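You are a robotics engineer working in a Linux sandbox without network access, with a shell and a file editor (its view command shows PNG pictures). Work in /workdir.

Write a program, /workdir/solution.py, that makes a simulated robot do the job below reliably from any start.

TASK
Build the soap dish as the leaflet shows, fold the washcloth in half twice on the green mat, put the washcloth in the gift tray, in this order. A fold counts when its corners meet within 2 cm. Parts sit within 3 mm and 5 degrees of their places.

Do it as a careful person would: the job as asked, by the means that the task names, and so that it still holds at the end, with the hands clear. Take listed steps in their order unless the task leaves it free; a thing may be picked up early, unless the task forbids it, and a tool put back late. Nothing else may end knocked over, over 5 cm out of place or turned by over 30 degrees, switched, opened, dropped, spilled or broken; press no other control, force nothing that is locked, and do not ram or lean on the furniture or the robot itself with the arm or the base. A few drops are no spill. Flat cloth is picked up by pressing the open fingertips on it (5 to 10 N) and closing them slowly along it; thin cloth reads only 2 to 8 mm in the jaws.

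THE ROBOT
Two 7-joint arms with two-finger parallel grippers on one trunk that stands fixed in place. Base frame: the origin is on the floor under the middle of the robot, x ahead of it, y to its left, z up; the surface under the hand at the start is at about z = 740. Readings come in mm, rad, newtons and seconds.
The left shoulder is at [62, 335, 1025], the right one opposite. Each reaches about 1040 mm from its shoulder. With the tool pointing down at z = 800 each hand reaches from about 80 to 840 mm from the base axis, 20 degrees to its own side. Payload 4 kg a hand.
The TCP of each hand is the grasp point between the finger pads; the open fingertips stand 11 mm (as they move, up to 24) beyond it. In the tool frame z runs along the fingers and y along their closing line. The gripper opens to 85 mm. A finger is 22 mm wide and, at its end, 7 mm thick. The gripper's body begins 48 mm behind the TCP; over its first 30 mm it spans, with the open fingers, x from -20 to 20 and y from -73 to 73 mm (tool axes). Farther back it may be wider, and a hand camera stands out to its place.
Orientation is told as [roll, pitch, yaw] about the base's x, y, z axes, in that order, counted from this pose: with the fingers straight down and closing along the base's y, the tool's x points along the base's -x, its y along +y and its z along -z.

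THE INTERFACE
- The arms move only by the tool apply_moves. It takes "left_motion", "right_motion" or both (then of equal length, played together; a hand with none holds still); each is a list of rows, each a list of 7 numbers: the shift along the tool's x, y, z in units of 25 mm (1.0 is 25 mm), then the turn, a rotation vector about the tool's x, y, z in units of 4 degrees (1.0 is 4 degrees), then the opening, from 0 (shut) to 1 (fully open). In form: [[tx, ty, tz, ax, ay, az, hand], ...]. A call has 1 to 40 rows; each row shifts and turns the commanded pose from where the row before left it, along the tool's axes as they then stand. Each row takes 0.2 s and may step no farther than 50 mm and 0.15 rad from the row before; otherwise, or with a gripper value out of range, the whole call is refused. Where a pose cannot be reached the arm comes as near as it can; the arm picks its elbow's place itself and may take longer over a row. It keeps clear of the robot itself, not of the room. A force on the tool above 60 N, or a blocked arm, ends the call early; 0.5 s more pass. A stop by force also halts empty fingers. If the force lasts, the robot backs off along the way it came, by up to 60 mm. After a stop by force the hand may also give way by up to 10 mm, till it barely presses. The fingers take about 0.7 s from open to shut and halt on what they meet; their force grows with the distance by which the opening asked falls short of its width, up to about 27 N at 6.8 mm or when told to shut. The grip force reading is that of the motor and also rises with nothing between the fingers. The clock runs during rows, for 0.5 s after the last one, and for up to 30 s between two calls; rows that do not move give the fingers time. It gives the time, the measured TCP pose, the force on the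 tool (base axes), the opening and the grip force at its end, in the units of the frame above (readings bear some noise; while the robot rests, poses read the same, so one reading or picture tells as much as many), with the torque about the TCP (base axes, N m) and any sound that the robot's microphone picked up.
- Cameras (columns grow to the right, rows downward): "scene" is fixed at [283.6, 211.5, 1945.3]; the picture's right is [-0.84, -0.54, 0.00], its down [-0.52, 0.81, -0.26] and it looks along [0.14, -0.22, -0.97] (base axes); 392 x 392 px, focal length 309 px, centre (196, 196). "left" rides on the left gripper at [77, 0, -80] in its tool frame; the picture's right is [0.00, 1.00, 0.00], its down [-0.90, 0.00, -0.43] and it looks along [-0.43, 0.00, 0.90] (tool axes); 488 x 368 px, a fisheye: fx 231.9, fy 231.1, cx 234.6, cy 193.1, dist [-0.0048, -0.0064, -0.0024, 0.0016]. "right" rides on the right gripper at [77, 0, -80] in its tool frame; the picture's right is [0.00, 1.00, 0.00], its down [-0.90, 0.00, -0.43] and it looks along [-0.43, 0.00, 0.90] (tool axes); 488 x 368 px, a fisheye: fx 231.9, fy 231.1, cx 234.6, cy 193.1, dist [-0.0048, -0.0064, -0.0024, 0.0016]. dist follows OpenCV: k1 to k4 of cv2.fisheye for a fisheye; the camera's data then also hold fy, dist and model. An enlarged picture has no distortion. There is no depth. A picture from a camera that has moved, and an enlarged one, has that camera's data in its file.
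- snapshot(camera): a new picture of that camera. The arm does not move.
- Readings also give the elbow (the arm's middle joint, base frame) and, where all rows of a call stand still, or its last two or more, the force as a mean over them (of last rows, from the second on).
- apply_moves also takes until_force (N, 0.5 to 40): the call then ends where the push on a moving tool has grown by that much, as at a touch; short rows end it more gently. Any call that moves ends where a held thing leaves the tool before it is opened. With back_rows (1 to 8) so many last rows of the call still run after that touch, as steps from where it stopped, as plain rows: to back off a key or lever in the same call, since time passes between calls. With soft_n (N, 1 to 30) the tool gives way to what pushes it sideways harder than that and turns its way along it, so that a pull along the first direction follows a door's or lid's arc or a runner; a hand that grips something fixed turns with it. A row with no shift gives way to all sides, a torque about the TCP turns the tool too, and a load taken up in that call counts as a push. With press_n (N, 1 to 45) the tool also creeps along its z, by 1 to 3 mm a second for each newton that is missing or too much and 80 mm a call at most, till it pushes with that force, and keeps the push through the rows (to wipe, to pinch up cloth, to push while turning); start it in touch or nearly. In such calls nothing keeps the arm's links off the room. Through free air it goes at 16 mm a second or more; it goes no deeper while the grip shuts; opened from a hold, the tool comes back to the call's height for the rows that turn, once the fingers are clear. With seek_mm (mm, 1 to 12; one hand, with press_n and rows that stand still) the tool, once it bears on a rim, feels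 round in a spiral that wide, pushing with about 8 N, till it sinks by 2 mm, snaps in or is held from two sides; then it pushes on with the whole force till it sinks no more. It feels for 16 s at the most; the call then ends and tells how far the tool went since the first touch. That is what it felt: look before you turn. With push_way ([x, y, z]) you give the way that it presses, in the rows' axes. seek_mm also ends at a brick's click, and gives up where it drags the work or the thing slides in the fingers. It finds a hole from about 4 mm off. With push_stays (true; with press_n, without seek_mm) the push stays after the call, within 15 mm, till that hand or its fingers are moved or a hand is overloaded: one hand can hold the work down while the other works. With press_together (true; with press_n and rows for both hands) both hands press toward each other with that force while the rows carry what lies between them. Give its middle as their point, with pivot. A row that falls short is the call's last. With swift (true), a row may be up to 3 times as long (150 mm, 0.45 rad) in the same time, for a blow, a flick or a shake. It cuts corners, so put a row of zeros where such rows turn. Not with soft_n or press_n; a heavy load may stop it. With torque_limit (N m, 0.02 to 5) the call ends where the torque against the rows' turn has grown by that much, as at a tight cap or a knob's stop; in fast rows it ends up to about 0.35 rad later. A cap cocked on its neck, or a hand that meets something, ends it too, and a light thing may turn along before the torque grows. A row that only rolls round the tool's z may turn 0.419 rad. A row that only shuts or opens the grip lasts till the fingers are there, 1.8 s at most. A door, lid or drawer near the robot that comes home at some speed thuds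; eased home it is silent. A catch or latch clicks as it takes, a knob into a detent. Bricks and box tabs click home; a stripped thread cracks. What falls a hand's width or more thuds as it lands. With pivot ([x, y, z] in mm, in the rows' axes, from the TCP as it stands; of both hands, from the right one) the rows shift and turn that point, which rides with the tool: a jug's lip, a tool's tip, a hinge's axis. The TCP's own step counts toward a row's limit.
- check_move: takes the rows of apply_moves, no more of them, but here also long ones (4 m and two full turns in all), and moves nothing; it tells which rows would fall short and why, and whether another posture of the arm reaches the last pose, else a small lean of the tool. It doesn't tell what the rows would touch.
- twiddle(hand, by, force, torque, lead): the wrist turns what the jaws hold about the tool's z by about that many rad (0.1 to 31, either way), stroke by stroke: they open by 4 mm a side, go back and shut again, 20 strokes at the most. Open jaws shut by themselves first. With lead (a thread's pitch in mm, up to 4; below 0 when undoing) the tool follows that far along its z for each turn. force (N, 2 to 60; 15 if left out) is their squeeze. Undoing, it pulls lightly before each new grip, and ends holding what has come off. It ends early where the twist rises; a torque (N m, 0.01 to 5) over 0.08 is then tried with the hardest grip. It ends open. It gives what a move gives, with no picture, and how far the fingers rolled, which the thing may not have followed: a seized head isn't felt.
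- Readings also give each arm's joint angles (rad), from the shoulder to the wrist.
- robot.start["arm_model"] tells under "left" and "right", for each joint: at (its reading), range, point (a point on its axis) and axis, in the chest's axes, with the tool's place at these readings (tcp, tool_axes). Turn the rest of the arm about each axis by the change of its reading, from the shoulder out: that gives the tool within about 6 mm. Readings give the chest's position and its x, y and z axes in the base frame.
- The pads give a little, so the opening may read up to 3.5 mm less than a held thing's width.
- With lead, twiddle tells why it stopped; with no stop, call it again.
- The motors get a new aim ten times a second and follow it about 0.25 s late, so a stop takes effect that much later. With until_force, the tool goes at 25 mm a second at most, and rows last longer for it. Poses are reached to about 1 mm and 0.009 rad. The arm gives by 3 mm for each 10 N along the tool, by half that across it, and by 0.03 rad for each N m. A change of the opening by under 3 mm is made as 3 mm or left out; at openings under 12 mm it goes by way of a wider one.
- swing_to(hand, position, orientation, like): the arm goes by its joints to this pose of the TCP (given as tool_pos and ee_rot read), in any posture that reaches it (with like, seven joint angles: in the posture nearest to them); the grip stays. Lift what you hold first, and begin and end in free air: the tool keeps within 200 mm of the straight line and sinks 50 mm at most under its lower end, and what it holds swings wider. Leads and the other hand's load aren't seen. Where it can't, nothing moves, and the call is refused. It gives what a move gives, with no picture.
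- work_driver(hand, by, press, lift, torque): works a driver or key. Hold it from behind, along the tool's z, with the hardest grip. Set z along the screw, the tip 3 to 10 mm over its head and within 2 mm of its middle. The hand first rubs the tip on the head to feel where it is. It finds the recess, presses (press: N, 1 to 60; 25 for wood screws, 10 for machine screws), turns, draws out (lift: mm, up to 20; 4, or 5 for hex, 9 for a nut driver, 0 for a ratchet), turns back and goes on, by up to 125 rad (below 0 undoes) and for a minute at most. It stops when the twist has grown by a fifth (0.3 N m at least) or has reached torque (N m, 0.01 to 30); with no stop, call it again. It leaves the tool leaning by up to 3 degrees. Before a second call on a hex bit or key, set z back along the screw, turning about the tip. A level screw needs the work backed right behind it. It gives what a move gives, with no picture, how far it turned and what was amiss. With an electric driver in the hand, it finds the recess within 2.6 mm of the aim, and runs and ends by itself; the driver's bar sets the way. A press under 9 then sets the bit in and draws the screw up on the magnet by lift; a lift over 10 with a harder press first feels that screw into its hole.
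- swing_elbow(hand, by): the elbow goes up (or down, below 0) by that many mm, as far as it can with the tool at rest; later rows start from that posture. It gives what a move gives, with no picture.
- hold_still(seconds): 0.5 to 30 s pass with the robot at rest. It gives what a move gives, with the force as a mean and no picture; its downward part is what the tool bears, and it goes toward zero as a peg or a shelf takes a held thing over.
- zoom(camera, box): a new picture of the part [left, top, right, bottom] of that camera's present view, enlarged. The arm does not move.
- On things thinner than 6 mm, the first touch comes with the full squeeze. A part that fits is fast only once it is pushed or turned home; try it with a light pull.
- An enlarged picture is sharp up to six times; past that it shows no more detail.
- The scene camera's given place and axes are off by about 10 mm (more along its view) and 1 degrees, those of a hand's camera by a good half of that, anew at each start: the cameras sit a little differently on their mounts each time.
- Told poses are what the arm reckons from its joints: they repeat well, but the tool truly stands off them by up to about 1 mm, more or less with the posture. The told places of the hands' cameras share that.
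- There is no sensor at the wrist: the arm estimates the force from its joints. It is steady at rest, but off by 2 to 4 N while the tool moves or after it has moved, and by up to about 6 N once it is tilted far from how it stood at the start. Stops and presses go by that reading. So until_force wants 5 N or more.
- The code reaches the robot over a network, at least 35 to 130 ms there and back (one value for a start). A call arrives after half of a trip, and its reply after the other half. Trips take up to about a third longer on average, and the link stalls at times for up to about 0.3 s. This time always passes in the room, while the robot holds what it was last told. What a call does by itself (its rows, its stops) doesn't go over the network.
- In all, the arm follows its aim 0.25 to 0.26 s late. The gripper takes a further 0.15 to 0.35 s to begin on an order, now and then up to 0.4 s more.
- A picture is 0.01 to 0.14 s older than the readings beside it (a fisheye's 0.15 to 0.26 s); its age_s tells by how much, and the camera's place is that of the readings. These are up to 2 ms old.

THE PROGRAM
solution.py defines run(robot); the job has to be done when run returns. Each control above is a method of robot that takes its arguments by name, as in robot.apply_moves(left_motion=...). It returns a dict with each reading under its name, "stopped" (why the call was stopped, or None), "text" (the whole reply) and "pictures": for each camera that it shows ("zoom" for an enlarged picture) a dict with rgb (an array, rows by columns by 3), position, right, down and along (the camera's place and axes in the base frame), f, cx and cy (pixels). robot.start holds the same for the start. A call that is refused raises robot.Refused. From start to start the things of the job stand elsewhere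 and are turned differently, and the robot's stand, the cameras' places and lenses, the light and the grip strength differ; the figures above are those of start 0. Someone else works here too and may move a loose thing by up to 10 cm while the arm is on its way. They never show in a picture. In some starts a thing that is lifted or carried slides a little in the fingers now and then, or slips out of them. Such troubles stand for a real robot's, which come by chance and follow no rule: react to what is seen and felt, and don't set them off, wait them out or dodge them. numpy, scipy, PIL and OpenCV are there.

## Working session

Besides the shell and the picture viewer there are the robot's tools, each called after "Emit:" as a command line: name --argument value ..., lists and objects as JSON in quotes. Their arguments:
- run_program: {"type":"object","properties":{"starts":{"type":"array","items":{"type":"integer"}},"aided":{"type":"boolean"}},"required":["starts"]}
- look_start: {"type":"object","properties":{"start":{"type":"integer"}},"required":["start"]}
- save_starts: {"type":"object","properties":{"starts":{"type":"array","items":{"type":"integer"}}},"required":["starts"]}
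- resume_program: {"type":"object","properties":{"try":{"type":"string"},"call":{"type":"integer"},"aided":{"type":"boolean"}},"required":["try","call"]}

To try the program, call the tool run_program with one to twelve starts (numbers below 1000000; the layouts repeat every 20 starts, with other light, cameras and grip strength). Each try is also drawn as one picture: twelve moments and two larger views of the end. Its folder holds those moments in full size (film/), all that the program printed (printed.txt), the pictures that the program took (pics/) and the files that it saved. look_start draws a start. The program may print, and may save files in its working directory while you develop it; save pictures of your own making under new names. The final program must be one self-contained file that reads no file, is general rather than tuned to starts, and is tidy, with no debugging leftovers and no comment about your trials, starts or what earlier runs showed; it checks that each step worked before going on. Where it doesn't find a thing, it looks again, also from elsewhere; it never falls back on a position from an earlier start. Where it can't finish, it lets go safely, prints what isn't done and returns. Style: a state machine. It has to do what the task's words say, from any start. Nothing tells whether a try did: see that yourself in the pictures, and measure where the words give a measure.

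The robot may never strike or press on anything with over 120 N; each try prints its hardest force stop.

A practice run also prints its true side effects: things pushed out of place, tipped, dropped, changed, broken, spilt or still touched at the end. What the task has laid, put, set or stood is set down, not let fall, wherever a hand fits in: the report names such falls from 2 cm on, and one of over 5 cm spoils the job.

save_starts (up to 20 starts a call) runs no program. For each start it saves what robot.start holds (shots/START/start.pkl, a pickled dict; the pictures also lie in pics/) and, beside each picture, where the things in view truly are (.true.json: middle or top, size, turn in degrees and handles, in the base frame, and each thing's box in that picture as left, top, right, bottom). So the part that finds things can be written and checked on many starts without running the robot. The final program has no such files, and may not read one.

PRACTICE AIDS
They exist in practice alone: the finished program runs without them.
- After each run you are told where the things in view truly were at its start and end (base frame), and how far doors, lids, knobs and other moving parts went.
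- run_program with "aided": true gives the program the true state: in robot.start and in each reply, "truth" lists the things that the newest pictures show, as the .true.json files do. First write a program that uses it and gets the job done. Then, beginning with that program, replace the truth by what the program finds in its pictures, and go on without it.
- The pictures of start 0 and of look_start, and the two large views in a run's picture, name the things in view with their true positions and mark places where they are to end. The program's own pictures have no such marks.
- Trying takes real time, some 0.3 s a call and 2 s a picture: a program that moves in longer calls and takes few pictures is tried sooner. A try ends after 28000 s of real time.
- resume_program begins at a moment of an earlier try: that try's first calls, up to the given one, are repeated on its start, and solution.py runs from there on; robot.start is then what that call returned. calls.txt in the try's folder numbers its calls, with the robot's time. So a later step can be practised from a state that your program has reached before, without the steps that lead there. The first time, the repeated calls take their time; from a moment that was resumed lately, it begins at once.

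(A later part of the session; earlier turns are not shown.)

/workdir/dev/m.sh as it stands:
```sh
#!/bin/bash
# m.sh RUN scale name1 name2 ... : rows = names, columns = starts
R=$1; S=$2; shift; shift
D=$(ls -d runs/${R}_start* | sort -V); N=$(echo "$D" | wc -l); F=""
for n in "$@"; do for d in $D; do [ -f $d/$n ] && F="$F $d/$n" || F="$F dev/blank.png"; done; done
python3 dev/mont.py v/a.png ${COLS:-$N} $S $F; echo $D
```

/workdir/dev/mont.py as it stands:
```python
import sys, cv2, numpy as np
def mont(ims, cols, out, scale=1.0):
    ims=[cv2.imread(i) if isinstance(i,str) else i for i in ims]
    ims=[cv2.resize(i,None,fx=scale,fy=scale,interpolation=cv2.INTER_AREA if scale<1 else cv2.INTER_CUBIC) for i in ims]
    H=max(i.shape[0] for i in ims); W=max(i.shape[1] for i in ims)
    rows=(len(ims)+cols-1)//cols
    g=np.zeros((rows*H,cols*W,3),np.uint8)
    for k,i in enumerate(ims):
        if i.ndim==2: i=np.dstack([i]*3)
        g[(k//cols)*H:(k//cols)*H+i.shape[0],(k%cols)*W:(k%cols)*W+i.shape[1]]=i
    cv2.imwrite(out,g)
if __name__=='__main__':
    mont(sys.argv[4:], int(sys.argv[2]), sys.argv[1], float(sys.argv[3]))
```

Emit:
run_program --starts '[0,1,2,3,4,5,6,7]' --aided true

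```text
start 0: the program ran to its end; ended at 99 s after 34 calls; force stops 0; side effects: none; picture: runs/009_start0/film.png
truly, at the start (base frame, mm): soap dish frame middle [432.0, -258.0, 748.0], turned -102.0 degrees; wooden slat middle [583.0, -214.0, 754.0], turned -177.0 degrees; wooden slat middle [585.0, -252.0, 754.0], turned -177.0 degrees; wooden slat middle [587.0, -290.0, 754.0], turned -177.0 degrees; wooden slat middle [589.0, -328.0, 754.0], turned -177.0 degrees; wooden slat middle [591.0, -366.0, 754.0], turned -177.0 degrees; wooden slat middle [592.0, -404.0, 754.0], turned -177.0 degrees; violet soap bar middle [681.0, -305.0, 757.0], turned -87.0 degrees; washcloth middle [547.0, 248.0, 758.0], its own corners [[599.0, 202.0, 743.0], [500.0, 245.0, 743.0], [451.0, 346.0, 752.0], [683.0, 275.0, 745.0]], 44% lying open; green mat top [734.0, -80.0, 740.0], turned 90.0 degrees; gift tray top [634.0, -307.0, 745.0], turned -87.0 degrees; gift tray middle [634.0, -307.0, 752.0], turned -87.0 degrees; wing nut middle [661.0, -650.0, 758.0], turned -180.0 degrees
truly, at the end (base frame, mm): soap dish frame middle [432.0, -258.0, 748.0], turned -102.0 degrees; wooden slat middle [583.0, -214.0, 754.0], turned -177.0 degrees; wooden slat middle [585.0, -252.0, 754.0], turned -177.0 degrees; wooden slat middle [587.0, -290.0, 754.0], turned -177.0 degrees; wooden slat middle [589.0, -328.0, 754.0], turned -177.0 degrees; wooden slat middle [591.0, -366.0, 754.0], turned -177.0 degrees; wooden slat middle [592.0, -404.0, 754.0], turned -177.0 degrees; violet soap bar middle [681.0, -305.0, 757.0], turned -87.0 degrees; washcloth middle [508.0, 173.0, 760.0], its own corners [[514.0, 85.0, 743.0], [473.0, 139.0, 747.0], [588.0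, 224.0, 743.0], [550.0, 104.0, 767.0]], 28% lying open; green mat top [734.0, -80.0, 740.0], turned 90.0 degrees; gift tray top [634.0, -307.0, 745.0], turned -87.0 degrees; gift tray middle [634.0, -307.0, 752.0], turned -87.0 degrees
16.1 [0.25, 0.229, -0.014, 1.752, 0.003, 1.162, -0.262] [-0.215, 0.213, -0.253, 1.782, 0.056, 1.155, -0.056] [154.1, 312.1, 1434.9] [144.2, -354.0, 1436.0]
  cloth top0 [[468, 54, 743], [461, 163, 743], [521, 270, 749], [586, 29, 745]] open 0.47 top 797.0
  pinch 42.5 [(767.3, 3.6, 3.1), (766.7, 6.3, 7.9)]
  !! stopped in row 3 (left hand): the held thing left the tool; the commanded pose is now the measured one
  cloth top1 [[468, 54, 743], [461, 163, 744], [568, 254, 746], [586, -5, 743]] open 0.55 top 794.0
  pinch 67.7 [(767.7, 4.3, 27.0), (767.6, 5.9, 8.8)]
  !! stopped in row 4 (right hand): the held thing left the tool; the commanded pose is now the measured one
  cloth top2 [[468, 54, 743], [464, 161, 744], [550, 272, 746], [596, 13, 743]] open 0.53 top 792.0
FOLD1 0 [ -86. -111.] [-128.   41.]
  pinch 90.1 [(769.6, 7.6, 14.8)]
  cloth top3 [[514, 85, 743], [473, 139, 747], [588, 224, 743], [550, 104, 767]] open 0.28 top 804.0
FOLD2 157.0 real 268.9300711154938

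start 1: the program ran to its end; ended at 102 s after 36 calls; force stops 0; side effects: none; picture: runs/009_start1/film.png
truly, at the start (base frame, mm): soap dish frame middle [333.0, -227.0, 748.0], turned -94.0 degrees; wooden slat middle [530.0, -197.0, 754.0], turned 168.0 degrees; wooden slat middle [522.0, -235.0, 754.0], turned 168.0 degrees; wooden slat middle [515.0, -272.0, 754.0], turned 168.0 degrees; wooden slat middle [507.0, -309.0, 754.0], turned 168.0 degrees; wooden slat middle [500.0, -346.0, 754.0], turned 168.0 degrees; wooden slat middle [492.0, -384.0, 754.0], turned 168.0 degrees; violet soap bar middle [602.0, -309.0, 757.0], turned -102.0 degrees; washcloth middle [467.0, 223.0, 758.0], its own corners [[523.0, 183.0, 743.0], [420.0, 212.0, 743.0], [359.0, 307.0, 748.0], [596.0, 271.0, 744.0]], 44% lying open; green mat top [634.0, -80.0, 740.0], turned 90.0 degrees; gift tray top [556.0, -300.0, 745.0], turned -102.0 degrees; gift tray middle [556.0, -300.0, 752.0], turned -102.0 degrees; leaflet middle [845.0, -6.0, 873.0], turned -86.0 degrees; wing nut middle [561.0, -650.0, 758.0], turned -180.0 degrees; short wall middle [709.0, -650.0, 773.0], turned -180.0 degrees
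truly, at the end (base frame, mm): soap dish frame middle [333.0, -227.0, 748.0], turned -94.0 degrees; wooden slat middle [530.0, -197.0, 754.0], turned 168.0 degrees; wooden slat middle [522.0, -235.0, 754.0], turned 168.0 degrees; wooden slat middle [515.0, -272.0, 754.0], turned 168.0 degrees; wooden slat middle [507.0, -309.0, 754.0], turned 168.0 degrees; wooden slat middle [500.0, -346.0, 754.0], turned 168.0 degrees; wooden slat middle [492.0, -384.0, 754.0], turned 168.0 degrees; violet soap bar middle [602.0, -309.0, 757.0], turned -102.0 degrees; washcloth middle [385.0, 160.0, 759.0], its own corners [[370.0, 76.0, 743.0], [349.0, 173.0, 742.0], [437.0, 119.0, 743.0], [463.0, 108.0, 755.0]], 29% lying open; green mat top [634.0, -80.0, 740.0], turned 90.0 degrees; gift tray top [556.0, -300.0, 745.0], turned -102.0 degrees; gift tray middle [556.0, -300.0, 752.0], turned -102.0 degrees
17.2 [0.255, 0.229, -0.01, 1.751, 0.007, 1.164, -0.267] [-0.243, 0.211, -0.291, 1.785, 0.068, 1.152, -0.07] [153.9, 310.9, 1435.0] [143.1, -355.8, 1436.8]
  cloth top0 [[364, 53, 743], [358, 160, 743], [419, 266, 750], [483, 25, 744]] open 0.47 top 795.0
  pinch 42.4 [(767.6, 3.6, 3.1), (767.3, 4.7, 23.0)]
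  !! stopped in row 3 (left hand): the held thing left the tool; the commanded pose is now the measured one
  cloth top1 [[364, 52, 743], [358, 160, 743], [465, 253, 745], [482, -7, 743]] open 0.54 top 794.0
  !! right hand out of reach, approached as far as the arm can: row 18 (row 18: the arm would meet the other arm; short by 7.0 mm and 0.052 rad)
  pinch 65.9 [(807.4, 0.0, 18.3), (797.1, 0.0, 18.9)]
  !! left hand out of reach, approached as far as the arm can: row 2 (row 2: the arm would meet the other arm; short by 8.0 mm and 0.035 rad)
  !! right hand out of reach, approached as far as the arm can: row 2 (row 2: the arm would meet the other arm; short by 13.0 mm and 0.052 rad)
  !! right hand out of reach, approached as far as the arm can: row 1 (row 1: the arm would meet the other arm; short by 7.0 mm and 0.0 rad)
  !! left hand out of reach, approached as far as the arm can: row 7 (row 7: the arm would meet the other arm; short by 16.0 mm and 0.0 rad)
  cloth top2 [[359, 55, 743], [355, 160, 743], [467, 252, 745], [473, -7, 743]] open 0.55 top 793.0
FOLD1 1 [-112.  -92.] [-114.   62.]
  pinch 92.0 [(767.7, 6.8, 8.1)]
  cloth top3 [[370, 76, 743], [349, 173, 742], [437, 119, 743], [463, 108, 755]] open 0.29 top 799.0
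FOLD2 131.0 real 225.9455373287201

start 2: the program ran to its end; ended at 89 s after 34 calls; force stops 0; side effects: none; picture: runs/009_start2/film.png
truly, at the start (base frame, mm): soap dish frame middle [411.0, -317.0, 748.0], turned -86.0 degrees; wooden slat middle [729.0, -369.0, 754.0], turned 88.0 degrees; wooden slat middle [691.0, -368.0, 754.0], turned 88.0 degrees; wooden slat middle [653.0, -366.0, 754.0], turned 88.0 degrees; wooden slat middle [615.0, -365.0, 754.0], turned 88.0 degrees; wooden slat middle [577.0, -364.0, 754.0], turned 88.0 degrees; wooden slat middle [539.0, -363.0, 754.0], turned 88.0 degrees; violet soap bar middle [631.0, -459.0, 757.0], turned 178.0 degrees; washcloth middle [625.0, 111.0, 760.0], its own corners [[663.0, 51.0, 743.0], [581.0, 118.0, 743.0], [564.0, 231.0, 749.0], [749.0, 118.0, 745.0]], 41% lying open; green mat top [734.0, -180.0, 740.0], turned 90.0 degrees; gift tray top [632.0, -412.0, 745.0], turned 178.0 degrees; gift tray middle [632.0, -412.0, 752.0], turned 178.0 degrees; wing nut middle [661.0, -750.0, 758.0], turned -180.0 degrees
truly, at the end (base frame, mm): soap dish frame middle [411.0, -317.0, 748.0], turned -86.0 degrees; wooden slat middle [729.0, -369.0, 754.0], turned 88.0 degrees; wooden slat middle [691.0, -368.0, 754.0], turned 88.0 degrees; wooden slat middle [653.0, -366.0, 754.0], turned 88.0 degrees; wooden slat middle [615.0, -365.0, 754.0], turned 88.0 degrees; wooden slat middle [577.0, -364.0, 754.0], turned 88.0 degrees; wooden slat middle [539.0, -363.0, 754.0], turned 88.0 degrees; violet soap bar middle [631.0, -459.0, 757.0], turned 178.0 degrees; washcloth middle [472.0, 47.0, 758.0], its own corners [[434.0, -54.0, 751.0], [469.0, 44.0, 743.0], [563.0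, 2.0, 743.0], [529.0, -11.0, 743.0]], 32% lying open; green mat top [734.0, -180.0, 740.0], turned 90.0 degrees; gift tray top [632.0, -412.0, 745.0], turned 178.0 degrees; gift tray middle [632.0, -412.0, 752.0], turned 178.0 degrees
16.5 [0.244, 0.23, -0.019, 1.749, 0.003, 1.164, -0.264] [-0.187, 0.208, -0.225, 1.785, 0.052, 1.154, -0.056] [154.1, 312.0, 1434.2] [143.0, -351.0, 1436.9]
  cloth top0 [[458, -56, 743], [462, 52, 744], [545, 145, 749], [566, -105, 745]] open 0.47 top 797.0
  pinch 37.8 [(767.9, 0.0, 26.8), (767.6, 4.4, 33.1)]
  !! stopped in row 3 (left hand): the held thing left the tool; the commanded pose is now the measured one
  cloth top1 [[458, -56, 743], [462, 52, 744], [577, 137, 743], [572, -125, 743]] open 0.56 top 795.0
  pinch 61.7 [(768.1, 6.4, 8.4), (768.6, 6.8, 7.6)]
  !! stopped in row 3 (right hand): the held thing left the tool; the commanded pose is now the measured one
  cloth top2 [[458, -56, 743], [462, 52, 744], [516, 155, 744], [585, -99, 743]] open 0.49 top 790.0
FOLD1 2 [ -54. -103.] [-127.   43.]
  pinch 79.5 [(770.8, 7.6, 25.4)]
  cloth top3 [[434, -54, 751], [469, 44, 743], [563, 2, 743], [529, -11, 743]] open 0.32 top 799.0
FOLD2 141.0 real 225.37755465507507

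start 3: the program ran to its end; ended at 110 s after 35 calls; force stops 0; side effects: none; picture: runs/009_start3/film.png
truly, at the start (base frame, mm): soap dish frame middle [434.0, -207.0, 748.0], turned -100.0 degrees; wooden slat middle [574.0, -157.0, 754.0], turned 178.0 degrees; wooden slat middle [573.0, -195.0, 754.0], turned 178.0 degrees; wooden slat middle [572.0, -233.0, 754.0], turned 178.0 degrees; wooden slat middle [571.0, -271.0, 754.0], turned 178.0 degrees; wooden slat middle [570.0, -309.0, 754.0], turned 178.0 degrees; wooden slat middle [569.0, -347.0, 754.0], turned 178.0 degrees; violet soap bar middle [664.0, -255.0, 757.0], turned -92.0 degrees; washcloth middle [597.0, 313.0, 760.0], its own corners [[641.0, 257.0, 743.0], [552.0, 315.0, 743.0], [521.0, 425.0, 749.0], [722.0, 326.0, 745.0]], 41% lying open; green mat top [734.0, -30.0, 740.0], turned 90.0 degrees; gift tray top [617.0, -253.0, 745.0], turned -92.0 degrees; gift tray middle [617.0, -253.0, 752.0], turned -92.0 degrees; leaflet middle [903.0, 24.0, 873.0], turned -82.0 degrees
truly, at the end (base frame, mm): soap dish frame middle [434.0, -207.0, 748.0], turned -100.0 degrees; wooden slat middle [574.0, -157.0, 754.0], turned 178.0 degrees; wooden slat middle [573.0, -195.0, 754.0], turned 178.0 degrees; wooden slat middle [572.0, -233.0, 754.0], turned 178.0 degrees; wooden slat middle [571.0, -271.0, 754.0], turned 178.0 degrees; wooden slat middle [570.0, -309.0, 754.0], turned 178.0 degrees; wooden slat middle [569.0, -347.0, 754.0], turned 178.0 degrees; violet soap bar middle [664.0, -255.0, 757.0], turned -92.0 degrees; washcloth middle [581.0, 192.0, 753.0], its own corners [[674.0, 159.0, 745.0], [657.0, 193.0, 743.0], [653.0, 147.0, 743.0], [655.0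, 143.0, 749.0]], 29% lying open; green mat top [734.0, -30.0, 740.0], turned 90.0 degrees; gift tray top [617.0, -253.0, 745.0], turned -92.0 degrees; gift tray middle [617.0, -253.0, 752.0], turned -92.0 degrees; leaflet middle [903.0, 24.0, 873.0], turned -82.0 degrees
16.7 [0.19, 0.229, -0.086, 1.754, 0.021, 1.157, -0.281] [-0.269, 0.213, -0.318, 1.785, 0.068, 1.15, -0.073] [153.9, 317.1, 1435.0] [142.0, -359.0, 1435.9]
  cloth top0 [[464, 97, 743], [468, 207, 743], [541, 306, 749], [566, 57, 745]] open 0.46 top 794.0
  pinch 44.0 [(767.6, 5.2, 5.3), (767.0, 6.3, 10.1)]
  cloth top1 [[389, 8, 748], [367, 274, 743], [629, 290, 743], [642, 37, 743]] open 1.0 top 753.0
  pinch 70.4 [(768.5, 4.4, 24.2), (768.0, 4.8, 14.5)]
  cloth top2 [[704, 47, 753], [616, 291, 757], [600, 294, 743], [688, 48, 743]] open 0.52 top 760.0
FOLD1 3 [16. -3.] [16. -1.]
  pinch 99.8 [(771.2, 9.2, 23.6)]
  cloth top3 [[674, 159, 745], [657, 193, 743], [653, 147, 743], [655, 143, 749]] open 0.29 top 776.0
FOLD2 50.0 real 313.0642318725586

start 4: the program ran to its end; ended at 105 s after 34 calls; force stops 0; side effects: none; picture: runs/009_start4/film.png
truly, at the start (base frame, mm): soap dish frame middle [507.0, -84.0, 748.0], turned -89.0 degrees; wooden slat middle [628.0, -110.0, 754.0], turned -180.0 degrees; wooden slat middle [628.0, -148.0, 754.0], turned -180.0 degrees; wooden slat middle [628.0, -186.0, 754.0], turned -180.0 degrees; wooden slat middle [628.0, -224.0, 754.0], turned -180.0 degrees; wooden slat middle [628.0, -262.0, 754.0], turned -180.0 degrees; wooden slat middle [628.0, -300.0, 754.0], turned -180.0 degrees; violet soap bar middle [721.0, -205.0, 757.0], turned -90.0 degrees; washcloth middle [626.0, 342.0, 759.0], its own corners [[645.0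, 274.0, 743.0], [563.0, 369.0, 744.0], [589.0, 466.0, 743.0], [735.0, 295.0, 744.0]], 37% lying open; green mat top [784.0, 20.0, 740.0], turned 90.0 degrees; gift tray top [674.0, -205.0, 745.0], turned -90.0 degrees; gift tray middle [674.0, -205.0, 752.0], turned -90.0 degrees
truly, at the end (base frame, mm): soap dish frame middle [507.0, -84.0, 748.0], turned -89.0 degrees; wooden slat middle [628.0, -110.0, 754.0], turned -180.0 degrees; wooden slat middle [628.0, -148.0, 754.0], turned -180.0 degrees; wooden slat middle [628.0, -186.0, 754.0], turned -180.0 degrees; wooden slat middle [628.0, -224.0, 754.0], turned -180.0 degrees; wooden slat middle [628.0, -262.0, 754.0], turned -180.0 degrees; wooden slat middle [628.0, -300.0, 754.0], turned -180.0 degrees; violet soap bar middle [721.0, -205.0, 757.0], turned -90.0 degrees; washcloth middle [615.0, 225.0, 756.0], its own corners [[607.0, 114.0, 746.0], [602.0, 208.0, 742.0], [688.0, 195.0, 743.0], [691.0, 171.0, 743.0]], 33% lying open; green mat top [784.0, 20.0, 740.0], turned 90.0 degrees; gift tray top [674.0, -205.0, 745.0], turned -90.0 degrees; gift tray middle [674.0, -205.0, 752.0], turned -90.0 degrees
17.5 [0.258, 0.229, -0.005, 1.752, 0.003, 1.162, -0.262] [-0.255, 0.218, -0.305, 1.778, 0.07, 1.159, -0.073] [153.1, 311.0, 1434.9] [145.1, -358.0, 1436.1]
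  cloth top0 [[536, 152, 743], [503, 279, 744], [572, 350, 744], [631, 135, 744]] open 0.39 top 791.0
  !! right hand out of reach, approached as far as the arm can: row 14 (row 14: joint 4 at its end (1 is at the shoulder); short by 12.0 mm and 0.017 rad)
  pinch 53.0 [(767.6, 0.0, 26.8), (767.7, 4.4, 33.0)]
  !! right hand out of reach, approached as far as the arm can: row 11 (row 11: joint 4 at its end (1 is at the shoulder); short by 10.0 mm and 0.0 rad)
  !! right hand out of reach, approached as far as the arm can: row 5 (row 5: joint 4 at its end (1 is at the shoulder); short by 13.0 mm and 0.0 rad)
  cloth top1 [[550, 54, 743], [492, 246, 743], [693, 212, 744], [660, 101, 744]] open 0.46 top 776.0
  pinch 75.0 [(768.6, 4.0, 32.8), (768.5, 3.6, 32.4)]
  !! right hand out of reach, approached as far as the arm can: row 8 (row 8: joint 4 at its end (1 is at the shoulder); short by 19.0 mm and 0.0 rad)
  !! right hand out of reach, approached as far as the arm can: row 6 (row 6: joint 4 at its end (1 is at the shoulder); short by 21.0 mm and 0.0 rad)
  cloth top2 [[557, 54, 743], [625, 268, 743], [676, 257, 743], [697, 73, 744]] open 0.43 top 779.0
FOLD1 0 [-51.  11.] [-140.  -19.]
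  pinch 94.9 [(774.7, 9.2, 31.6)]
  cloth top3 [[607, 114, 746], [602, 208, 742], [688, 195, 743], [691, 171, 743]] open 0.33 top 794.0
FOLD2 115.0 real 274.4570543766022

start 5: the program ran to its end; ended at 105 s after 36 calls; force stops 0; side effects: none; picture: runs/009_start5/film.png
truly, at the start (base frame, mm): soap dish frame middle [434.0, -139.0, 748.0], turned -86.0 degrees; wooden slat middle [681.0, -356.0, 754.0], turned -11.0 degrees; wooden slat middle [688.0, -318.0, 754.0], turned -11.0 degrees; wooden slat middle [695.0, -281.0, 754.0], turned -11.0 degrees; wooden slat middle [702.0, -243.0, 754.0], turned -11.0 degrees; wooden slat middle [709.0, -206.0, 754.0], turned -11.0 degrees; wooden slat middle [716.0, -169.0, 754.0], turned -11.0 degrees; violet soap bar middle [607.0, -245.0, 757.0], turned 79.0 degrees; washcloth middle [510.0, 292.0, 759.0], its own corners [[559.0, 237.0, 743.0], [463.0, 286.0, 743.0], [425.0, 389.0, 750.0], [633.0, 325.0, 745.0]], 43% lying open; green mat top [734.0, -30.0, 740.0], turned 90.0 degrees; gift tray top [654.0, -254.0, 745.0], turned 79.0 degrees; gift tray middle [654.0, -254.0, 752.0], turned 79.0 degrees
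truly, at the end (base frame, mm): soap dish frame middle [434.0, -139.0, 748.0], turned -86.0 degrees; wooden slat middle [681.0, -356.0, 754.0], turned -11.0 degrees; wooden slat middle [688.0, -318.0, 754.0], turned -11.0 degrees; wooden slat middle [695.0, -281.0, 754.0], turned -11.0 degrees; wooden slat middle [702.0, -243.0, 754.0], turned -11.0 degrees; wooden slat middle [709.0, -206.0, 754.0], turned -11.0 degrees; wooden slat middle [716.0, -169.0, 754.0], turned -11.0 degrees; violet soap bar middle [607.0, -245.0, 757.0], turned 79.0 degrees; washcloth middle [563.0, 212.0, 755.0], its own corners [[637.0, 156.0, 753.0], [622.0, 218.0, 743.0], [627.0, 158.0, 743.0], [630.0, 147.0, 747.0]], 27% lying open; green mat top [734.0, -30.0, 740.0], turned 90.0 degrees; gift tray top [654.0, -254.0, 745.0], turned 79.0 degrees; gift tray middle [654.0, -254.0, 752.0], turned 79.0 degrees
17.0 [0.25, 0.229, -0.01, 1.752, 0.0, 1.161, -0.258] [-0.204, 0.211, -0.246, 1.784, 0.056, 1.155, -0.059] [153.2, 311.9, 1434.9] [143.8, -353.0, 1437.1]
  cloth top0 [[458, 100, 743], [464, 211, 744], [550, 319, 748], [582, 65, 745]] open 0.53 top 797.0
  pinch 42.5 [(767.6, 3.0, 26.7), (767.2, 6.8, 5.0)]
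  cloth top1 [[380, 27, 748], [377, 291, 743], [637, 295, 743], [643, 39, 743]] open 1.0 top 750.0
  pinch 68.6 [(767.9, 4.6, 26.5), (767.2, 3.0, 27.1)]
  cloth top2 [[646, 43, 748], [614, 300, 762], [613, 304, 743], [648, 48, 743]] open 0.51 top 762.0
FOLD1 1 [ 1. -4.] [-2. -5.]
  pinch 94.6 [(770.8, 9.1, 23.2)]
  cloth top3 [[637, 156, 753], [622, 218, 743], [627, 158, 743], [630, 147, 747]] open 0.27 top 773.0
FOLD2 71.0 real 310.3464767932892

start 6: the program ran to its end; ended at 105 s after 34 calls; force stops 0; side effects: none; picture: runs/009_start6/film.png
truly, at the start (base frame, mm): soap dish frame middle [440.0, -342.0, 748.0], turned -93.0 degrees; wooden slat middle [583.0, -227.0, 754.0], turned -167.0 degrees; wooden slat middle [592.0, -264.0, 754.0], turned -167.0 degrees; wooden slat middle [600.0, -301.0, 754.0], turned -167.0 degrees; wooden slat middle [608.0, -338.0, 754.0], turned -167.0 degrees; wooden slat middle [617.0, -376.0, 754.0], turned -167.0 degrees; wooden slat middle [625.0, -413.0, 754.0], turned -167.0 degrees; violet soap bar middle [695.0, -299.0, 757.0], turned -77.0 degrees; washcloth middle [556.0, 181.0, 759.0], its own corners [[615.0, 139.0, 743.0], [512.0, 170.0, 743.0], [454.0, 273.0, 747.0], [681.0, 227.0, 745.0]], 44% lying open; green mat top [734.0, -130.0, 740.0], turned 90.0 degrees; gift tray top [649.0, -310.0, 745.0], turned -77.0 degrees; gift tray middle [649.0, -310.0, 752.0], turned -77.0 degrees
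truly, at the end (base frame, mm): soap dish frame middle [440.0, -342.0, 748.0], turned -93.0 degrees; wooden slat middle [583.0, -227.0, 754.0], turned -167.0 degrees; wooden slat middle [592.0, -264.0, 754.0], turned -167.0 degrees; wooden slat middle [600.0, -301.0, 754.0], turned -167.0 degrees; wooden slat middle [608.0, -338.0, 754.0], turned -167.0 degrees; wooden slat middle [617.0, -376.0, 754.0], turned -167.0 degrees; wooden slat middle [625.0, -413.0, 754.0], turned -167.0 degrees; violet soap bar middle [695.0, -299.0, 757.0], turned -77.0 degrees; washcloth middle [482.0, 124.0, 753.0], its own corners [[412.0, 55.0, 759.0], [426.0, 84.0, 743.0], [428.0, 59.0, 743.0], [428.0, 46.0, 746.0]], 28% lying open; green mat top [734.0, -130.0, 740.0], turned 90.0 degrees; gift tray top [649.0, -310.0, 745.0], turned -77.0 degrees; gift tray middle [649.0, -310.0, 752.0], turned -77.0 degrees
16.8 [0.223, 0.23, -0.051, 1.751, 0.017, 1.162, -0.279] [-0.192, 0.211, -0.227, 1.782, 0.052, 1.157, -0.052] [154.9, 314.0, 1435.2] [144.0, -351.9, 1435.8]
  cloth top0 [[461, -3, 743], [456, 104, 743], [528, 209, 747], [569, -37, 745]] open 0.47 top 798.0
  pinch 42.3 [(767.8, 3.9, 23.9), (767.1, 6.6, 4.7)]
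  cloth top1 [[382, -55, 748], [377, 210, 743], [639, 200, 743], [643, -52, 743]] open 1.0 top 751.0
  pinch 73.5 [(767.9, 6.2, 5.5), (767.5, 4.3, 24.0)]
  cloth top2 [[424, -54, 757], [414, 204, 749], [419, 205, 744], [428, -55, 743]] open 0.51 top 774.0
FOLD1 2 [-5. -1.] [-4.  1.]
  pinch 95.9 [(771.1, 9.4, 23.9)]
  cloth top3 [[412, 55, 759], [426, 84, 743], [428, 59, 743], [428, 46, 746]] open 0.28 top 776.0
FOLD2 38.0 real 292.9401681423187

start 7: the program ran to its end; ended at 115 s after 35 calls; force stops 0; side effects: none; picture: runs/009_start7/film.png
truly, at the start (base frame, mm): soap dish frame middle [381.0, -215.0, 748.0], turned 58.0 degrees; wooden slat middle [648.0, -299.0, 754.0], turned -4.0 degrees; wooden slat middle [650.0, -261.0, 754.0], turned -4.0 degrees; wooden slat middle [653.0, -223.0, 754.0], turned -4.0 degrees; wooden slat middle [656.0, -185.0, 754.0], turned -4.0 degrees; wooden slat middle [659.0, -147.0, 754.0], turned -4.0 degrees; wooden slat middle [661.0, -109.0, 754.0], turned -4.0 degrees; violet soap bar middle [562.0, -197.0, 757.0], turned 86.0 degrees; washcloth middle [552.0, 328.0, 760.0], its own corners [[601.0, 277.0, 743.0], [506.0, 330.0, 743.0], [472.0, 438.0, 748.0], [681.0, 342.0, 745.0]], 41% lying open; green mat top [684.0, 20.0, 740.0], turned 90.0 degrees; gift tray top [609.0, -201.0, 745.0], turned 86.0 degrees; gift tray middle [609.0, -201.0, 752.0], turned 86.0 degrees
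truly, at the end (base frame, mm): soap dish frame middle [381.0, -215.0, 748.0], turned 58.0 degrees; wooden slat middle [648.0, -299.0, 754.0], turned -4.0 degrees; wooden slat middle [650.0, -261.0, 754.0], turned -4.0 degrees; wooden slat middle [653.0, -223.0, 754.0], turned -4.0 degrees; wooden slat middle [656.0, -185.0, 754.0], turned -4.0 degrees; wooden slat middle [659.0, -147.0, 754.0], turned -4.0 degrees; wooden slat middle [661.0, -109.0, 754.0], turned -4.0 degrees; violet soap bar middle [562.0, -197.0, 757.0], turned 86.0 degrees; washcloth middle [561.0, 274.0, 754.0], its own corners [[640.0, 225.0, 746.0], [636.0, 251.0, 743.0], [517.0, 313.0, 743.0], [499.0, 160.0, 743.0]], 36% lying open; green mat top [684.0, 20.0, 740.0], turned 90.0 degrees; gift tray top [609.0, -201.0, 745.0], turned 86.0 degrees; gift tray middle [609.0, -201.0, 752.0], turned 86.0 degrees; wing nut middle [611.0, -550.0, 758.0], turned -180.0 degrees
16.9 [0.237, 0.229, -0.026, 1.751, 0.003, 1.164, -0.26] [-0.26, 0.215, -0.311, 1.784, 0.073, 1.154, -0.072] [154.0, 313.0, 1435.0] [144.0, -358.0, 1435.9]
  cloth top0 [[419, 150, 743], [420, 250, 743], [494, 357, 748], [513, 107, 745]] open 0.46 top 796.0
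  pinch 44.1 [(767.7, 3.5, 26.7), (767.4, 6.8, 7.9)]
  cloth top1 [[328, 111, 748], [329, 375, 743], [591, 353, 743], [583, 101, 743]] open 0.98 top 750.0
  pinch 75.6 [(770.4, 5.3, 6.2), (767.5, 4.4, 26.9)]
  cloth top2 [[576, 99, 747], [663, 335, 752], [642, 352, 743], [578, 103, 743]] open 0.51 top 761.0
FOLD1 3 [ 21. -17.] [-2. -4.]
  pinch 105.8 [(771.0, 7.7, 5.6)]
  cloth top3 [[640, 225, 746], [636, 251, 743], [517, 313, 743], [499, 160, 743]] open 0.36 top 784.0
FOLD2 164.0 real 304.6907353401184
```

```bash
cd /workdir; dev/m.sh 009 0.62 top0.png top1.png top2.png top3.png
```

```text
runs/009_start0 runs/009_start1 runs/009_start2 runs/009_start3 runs/009_start4 runs/009_start5 runs/009_start6 runs/009_start7
```

View /workdir/v/a.png

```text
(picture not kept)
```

```bash
cd /workdir
cat runs/009_start6/calls.txt | tail -16 | tr '\n' ';'; for s in 3 5 6 7; do ls runs/009_start$s/pics/*.png | tail -2 | head -1; done > /tmp/l; python3 dev/mont.py v/a.png 4 1 $(cat /tmp/l) $(for s in 3 5 6 7; do ls runs/009_start$s/pics/*.png | tail -1; done)
```

```text
19 62.9 s apply_moves;20 64.2 s apply_moves;21 73.5 s apply_moves;22 78.5 s apply_moves;23 82.4 s apply_moves;24 87.0 s apply_moves;25 87.0 s zoom;26 90.8 s apply_moves;27 92.2 s apply_moves;28 95.9 s apply_moves;29 97.7 s apply_moves;30 97.8 s zoom;31 101.1 s apply_moves;32 103.9 s apply_moves;33 105.0 s apply_moves;34 105.1 s zoom;
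```

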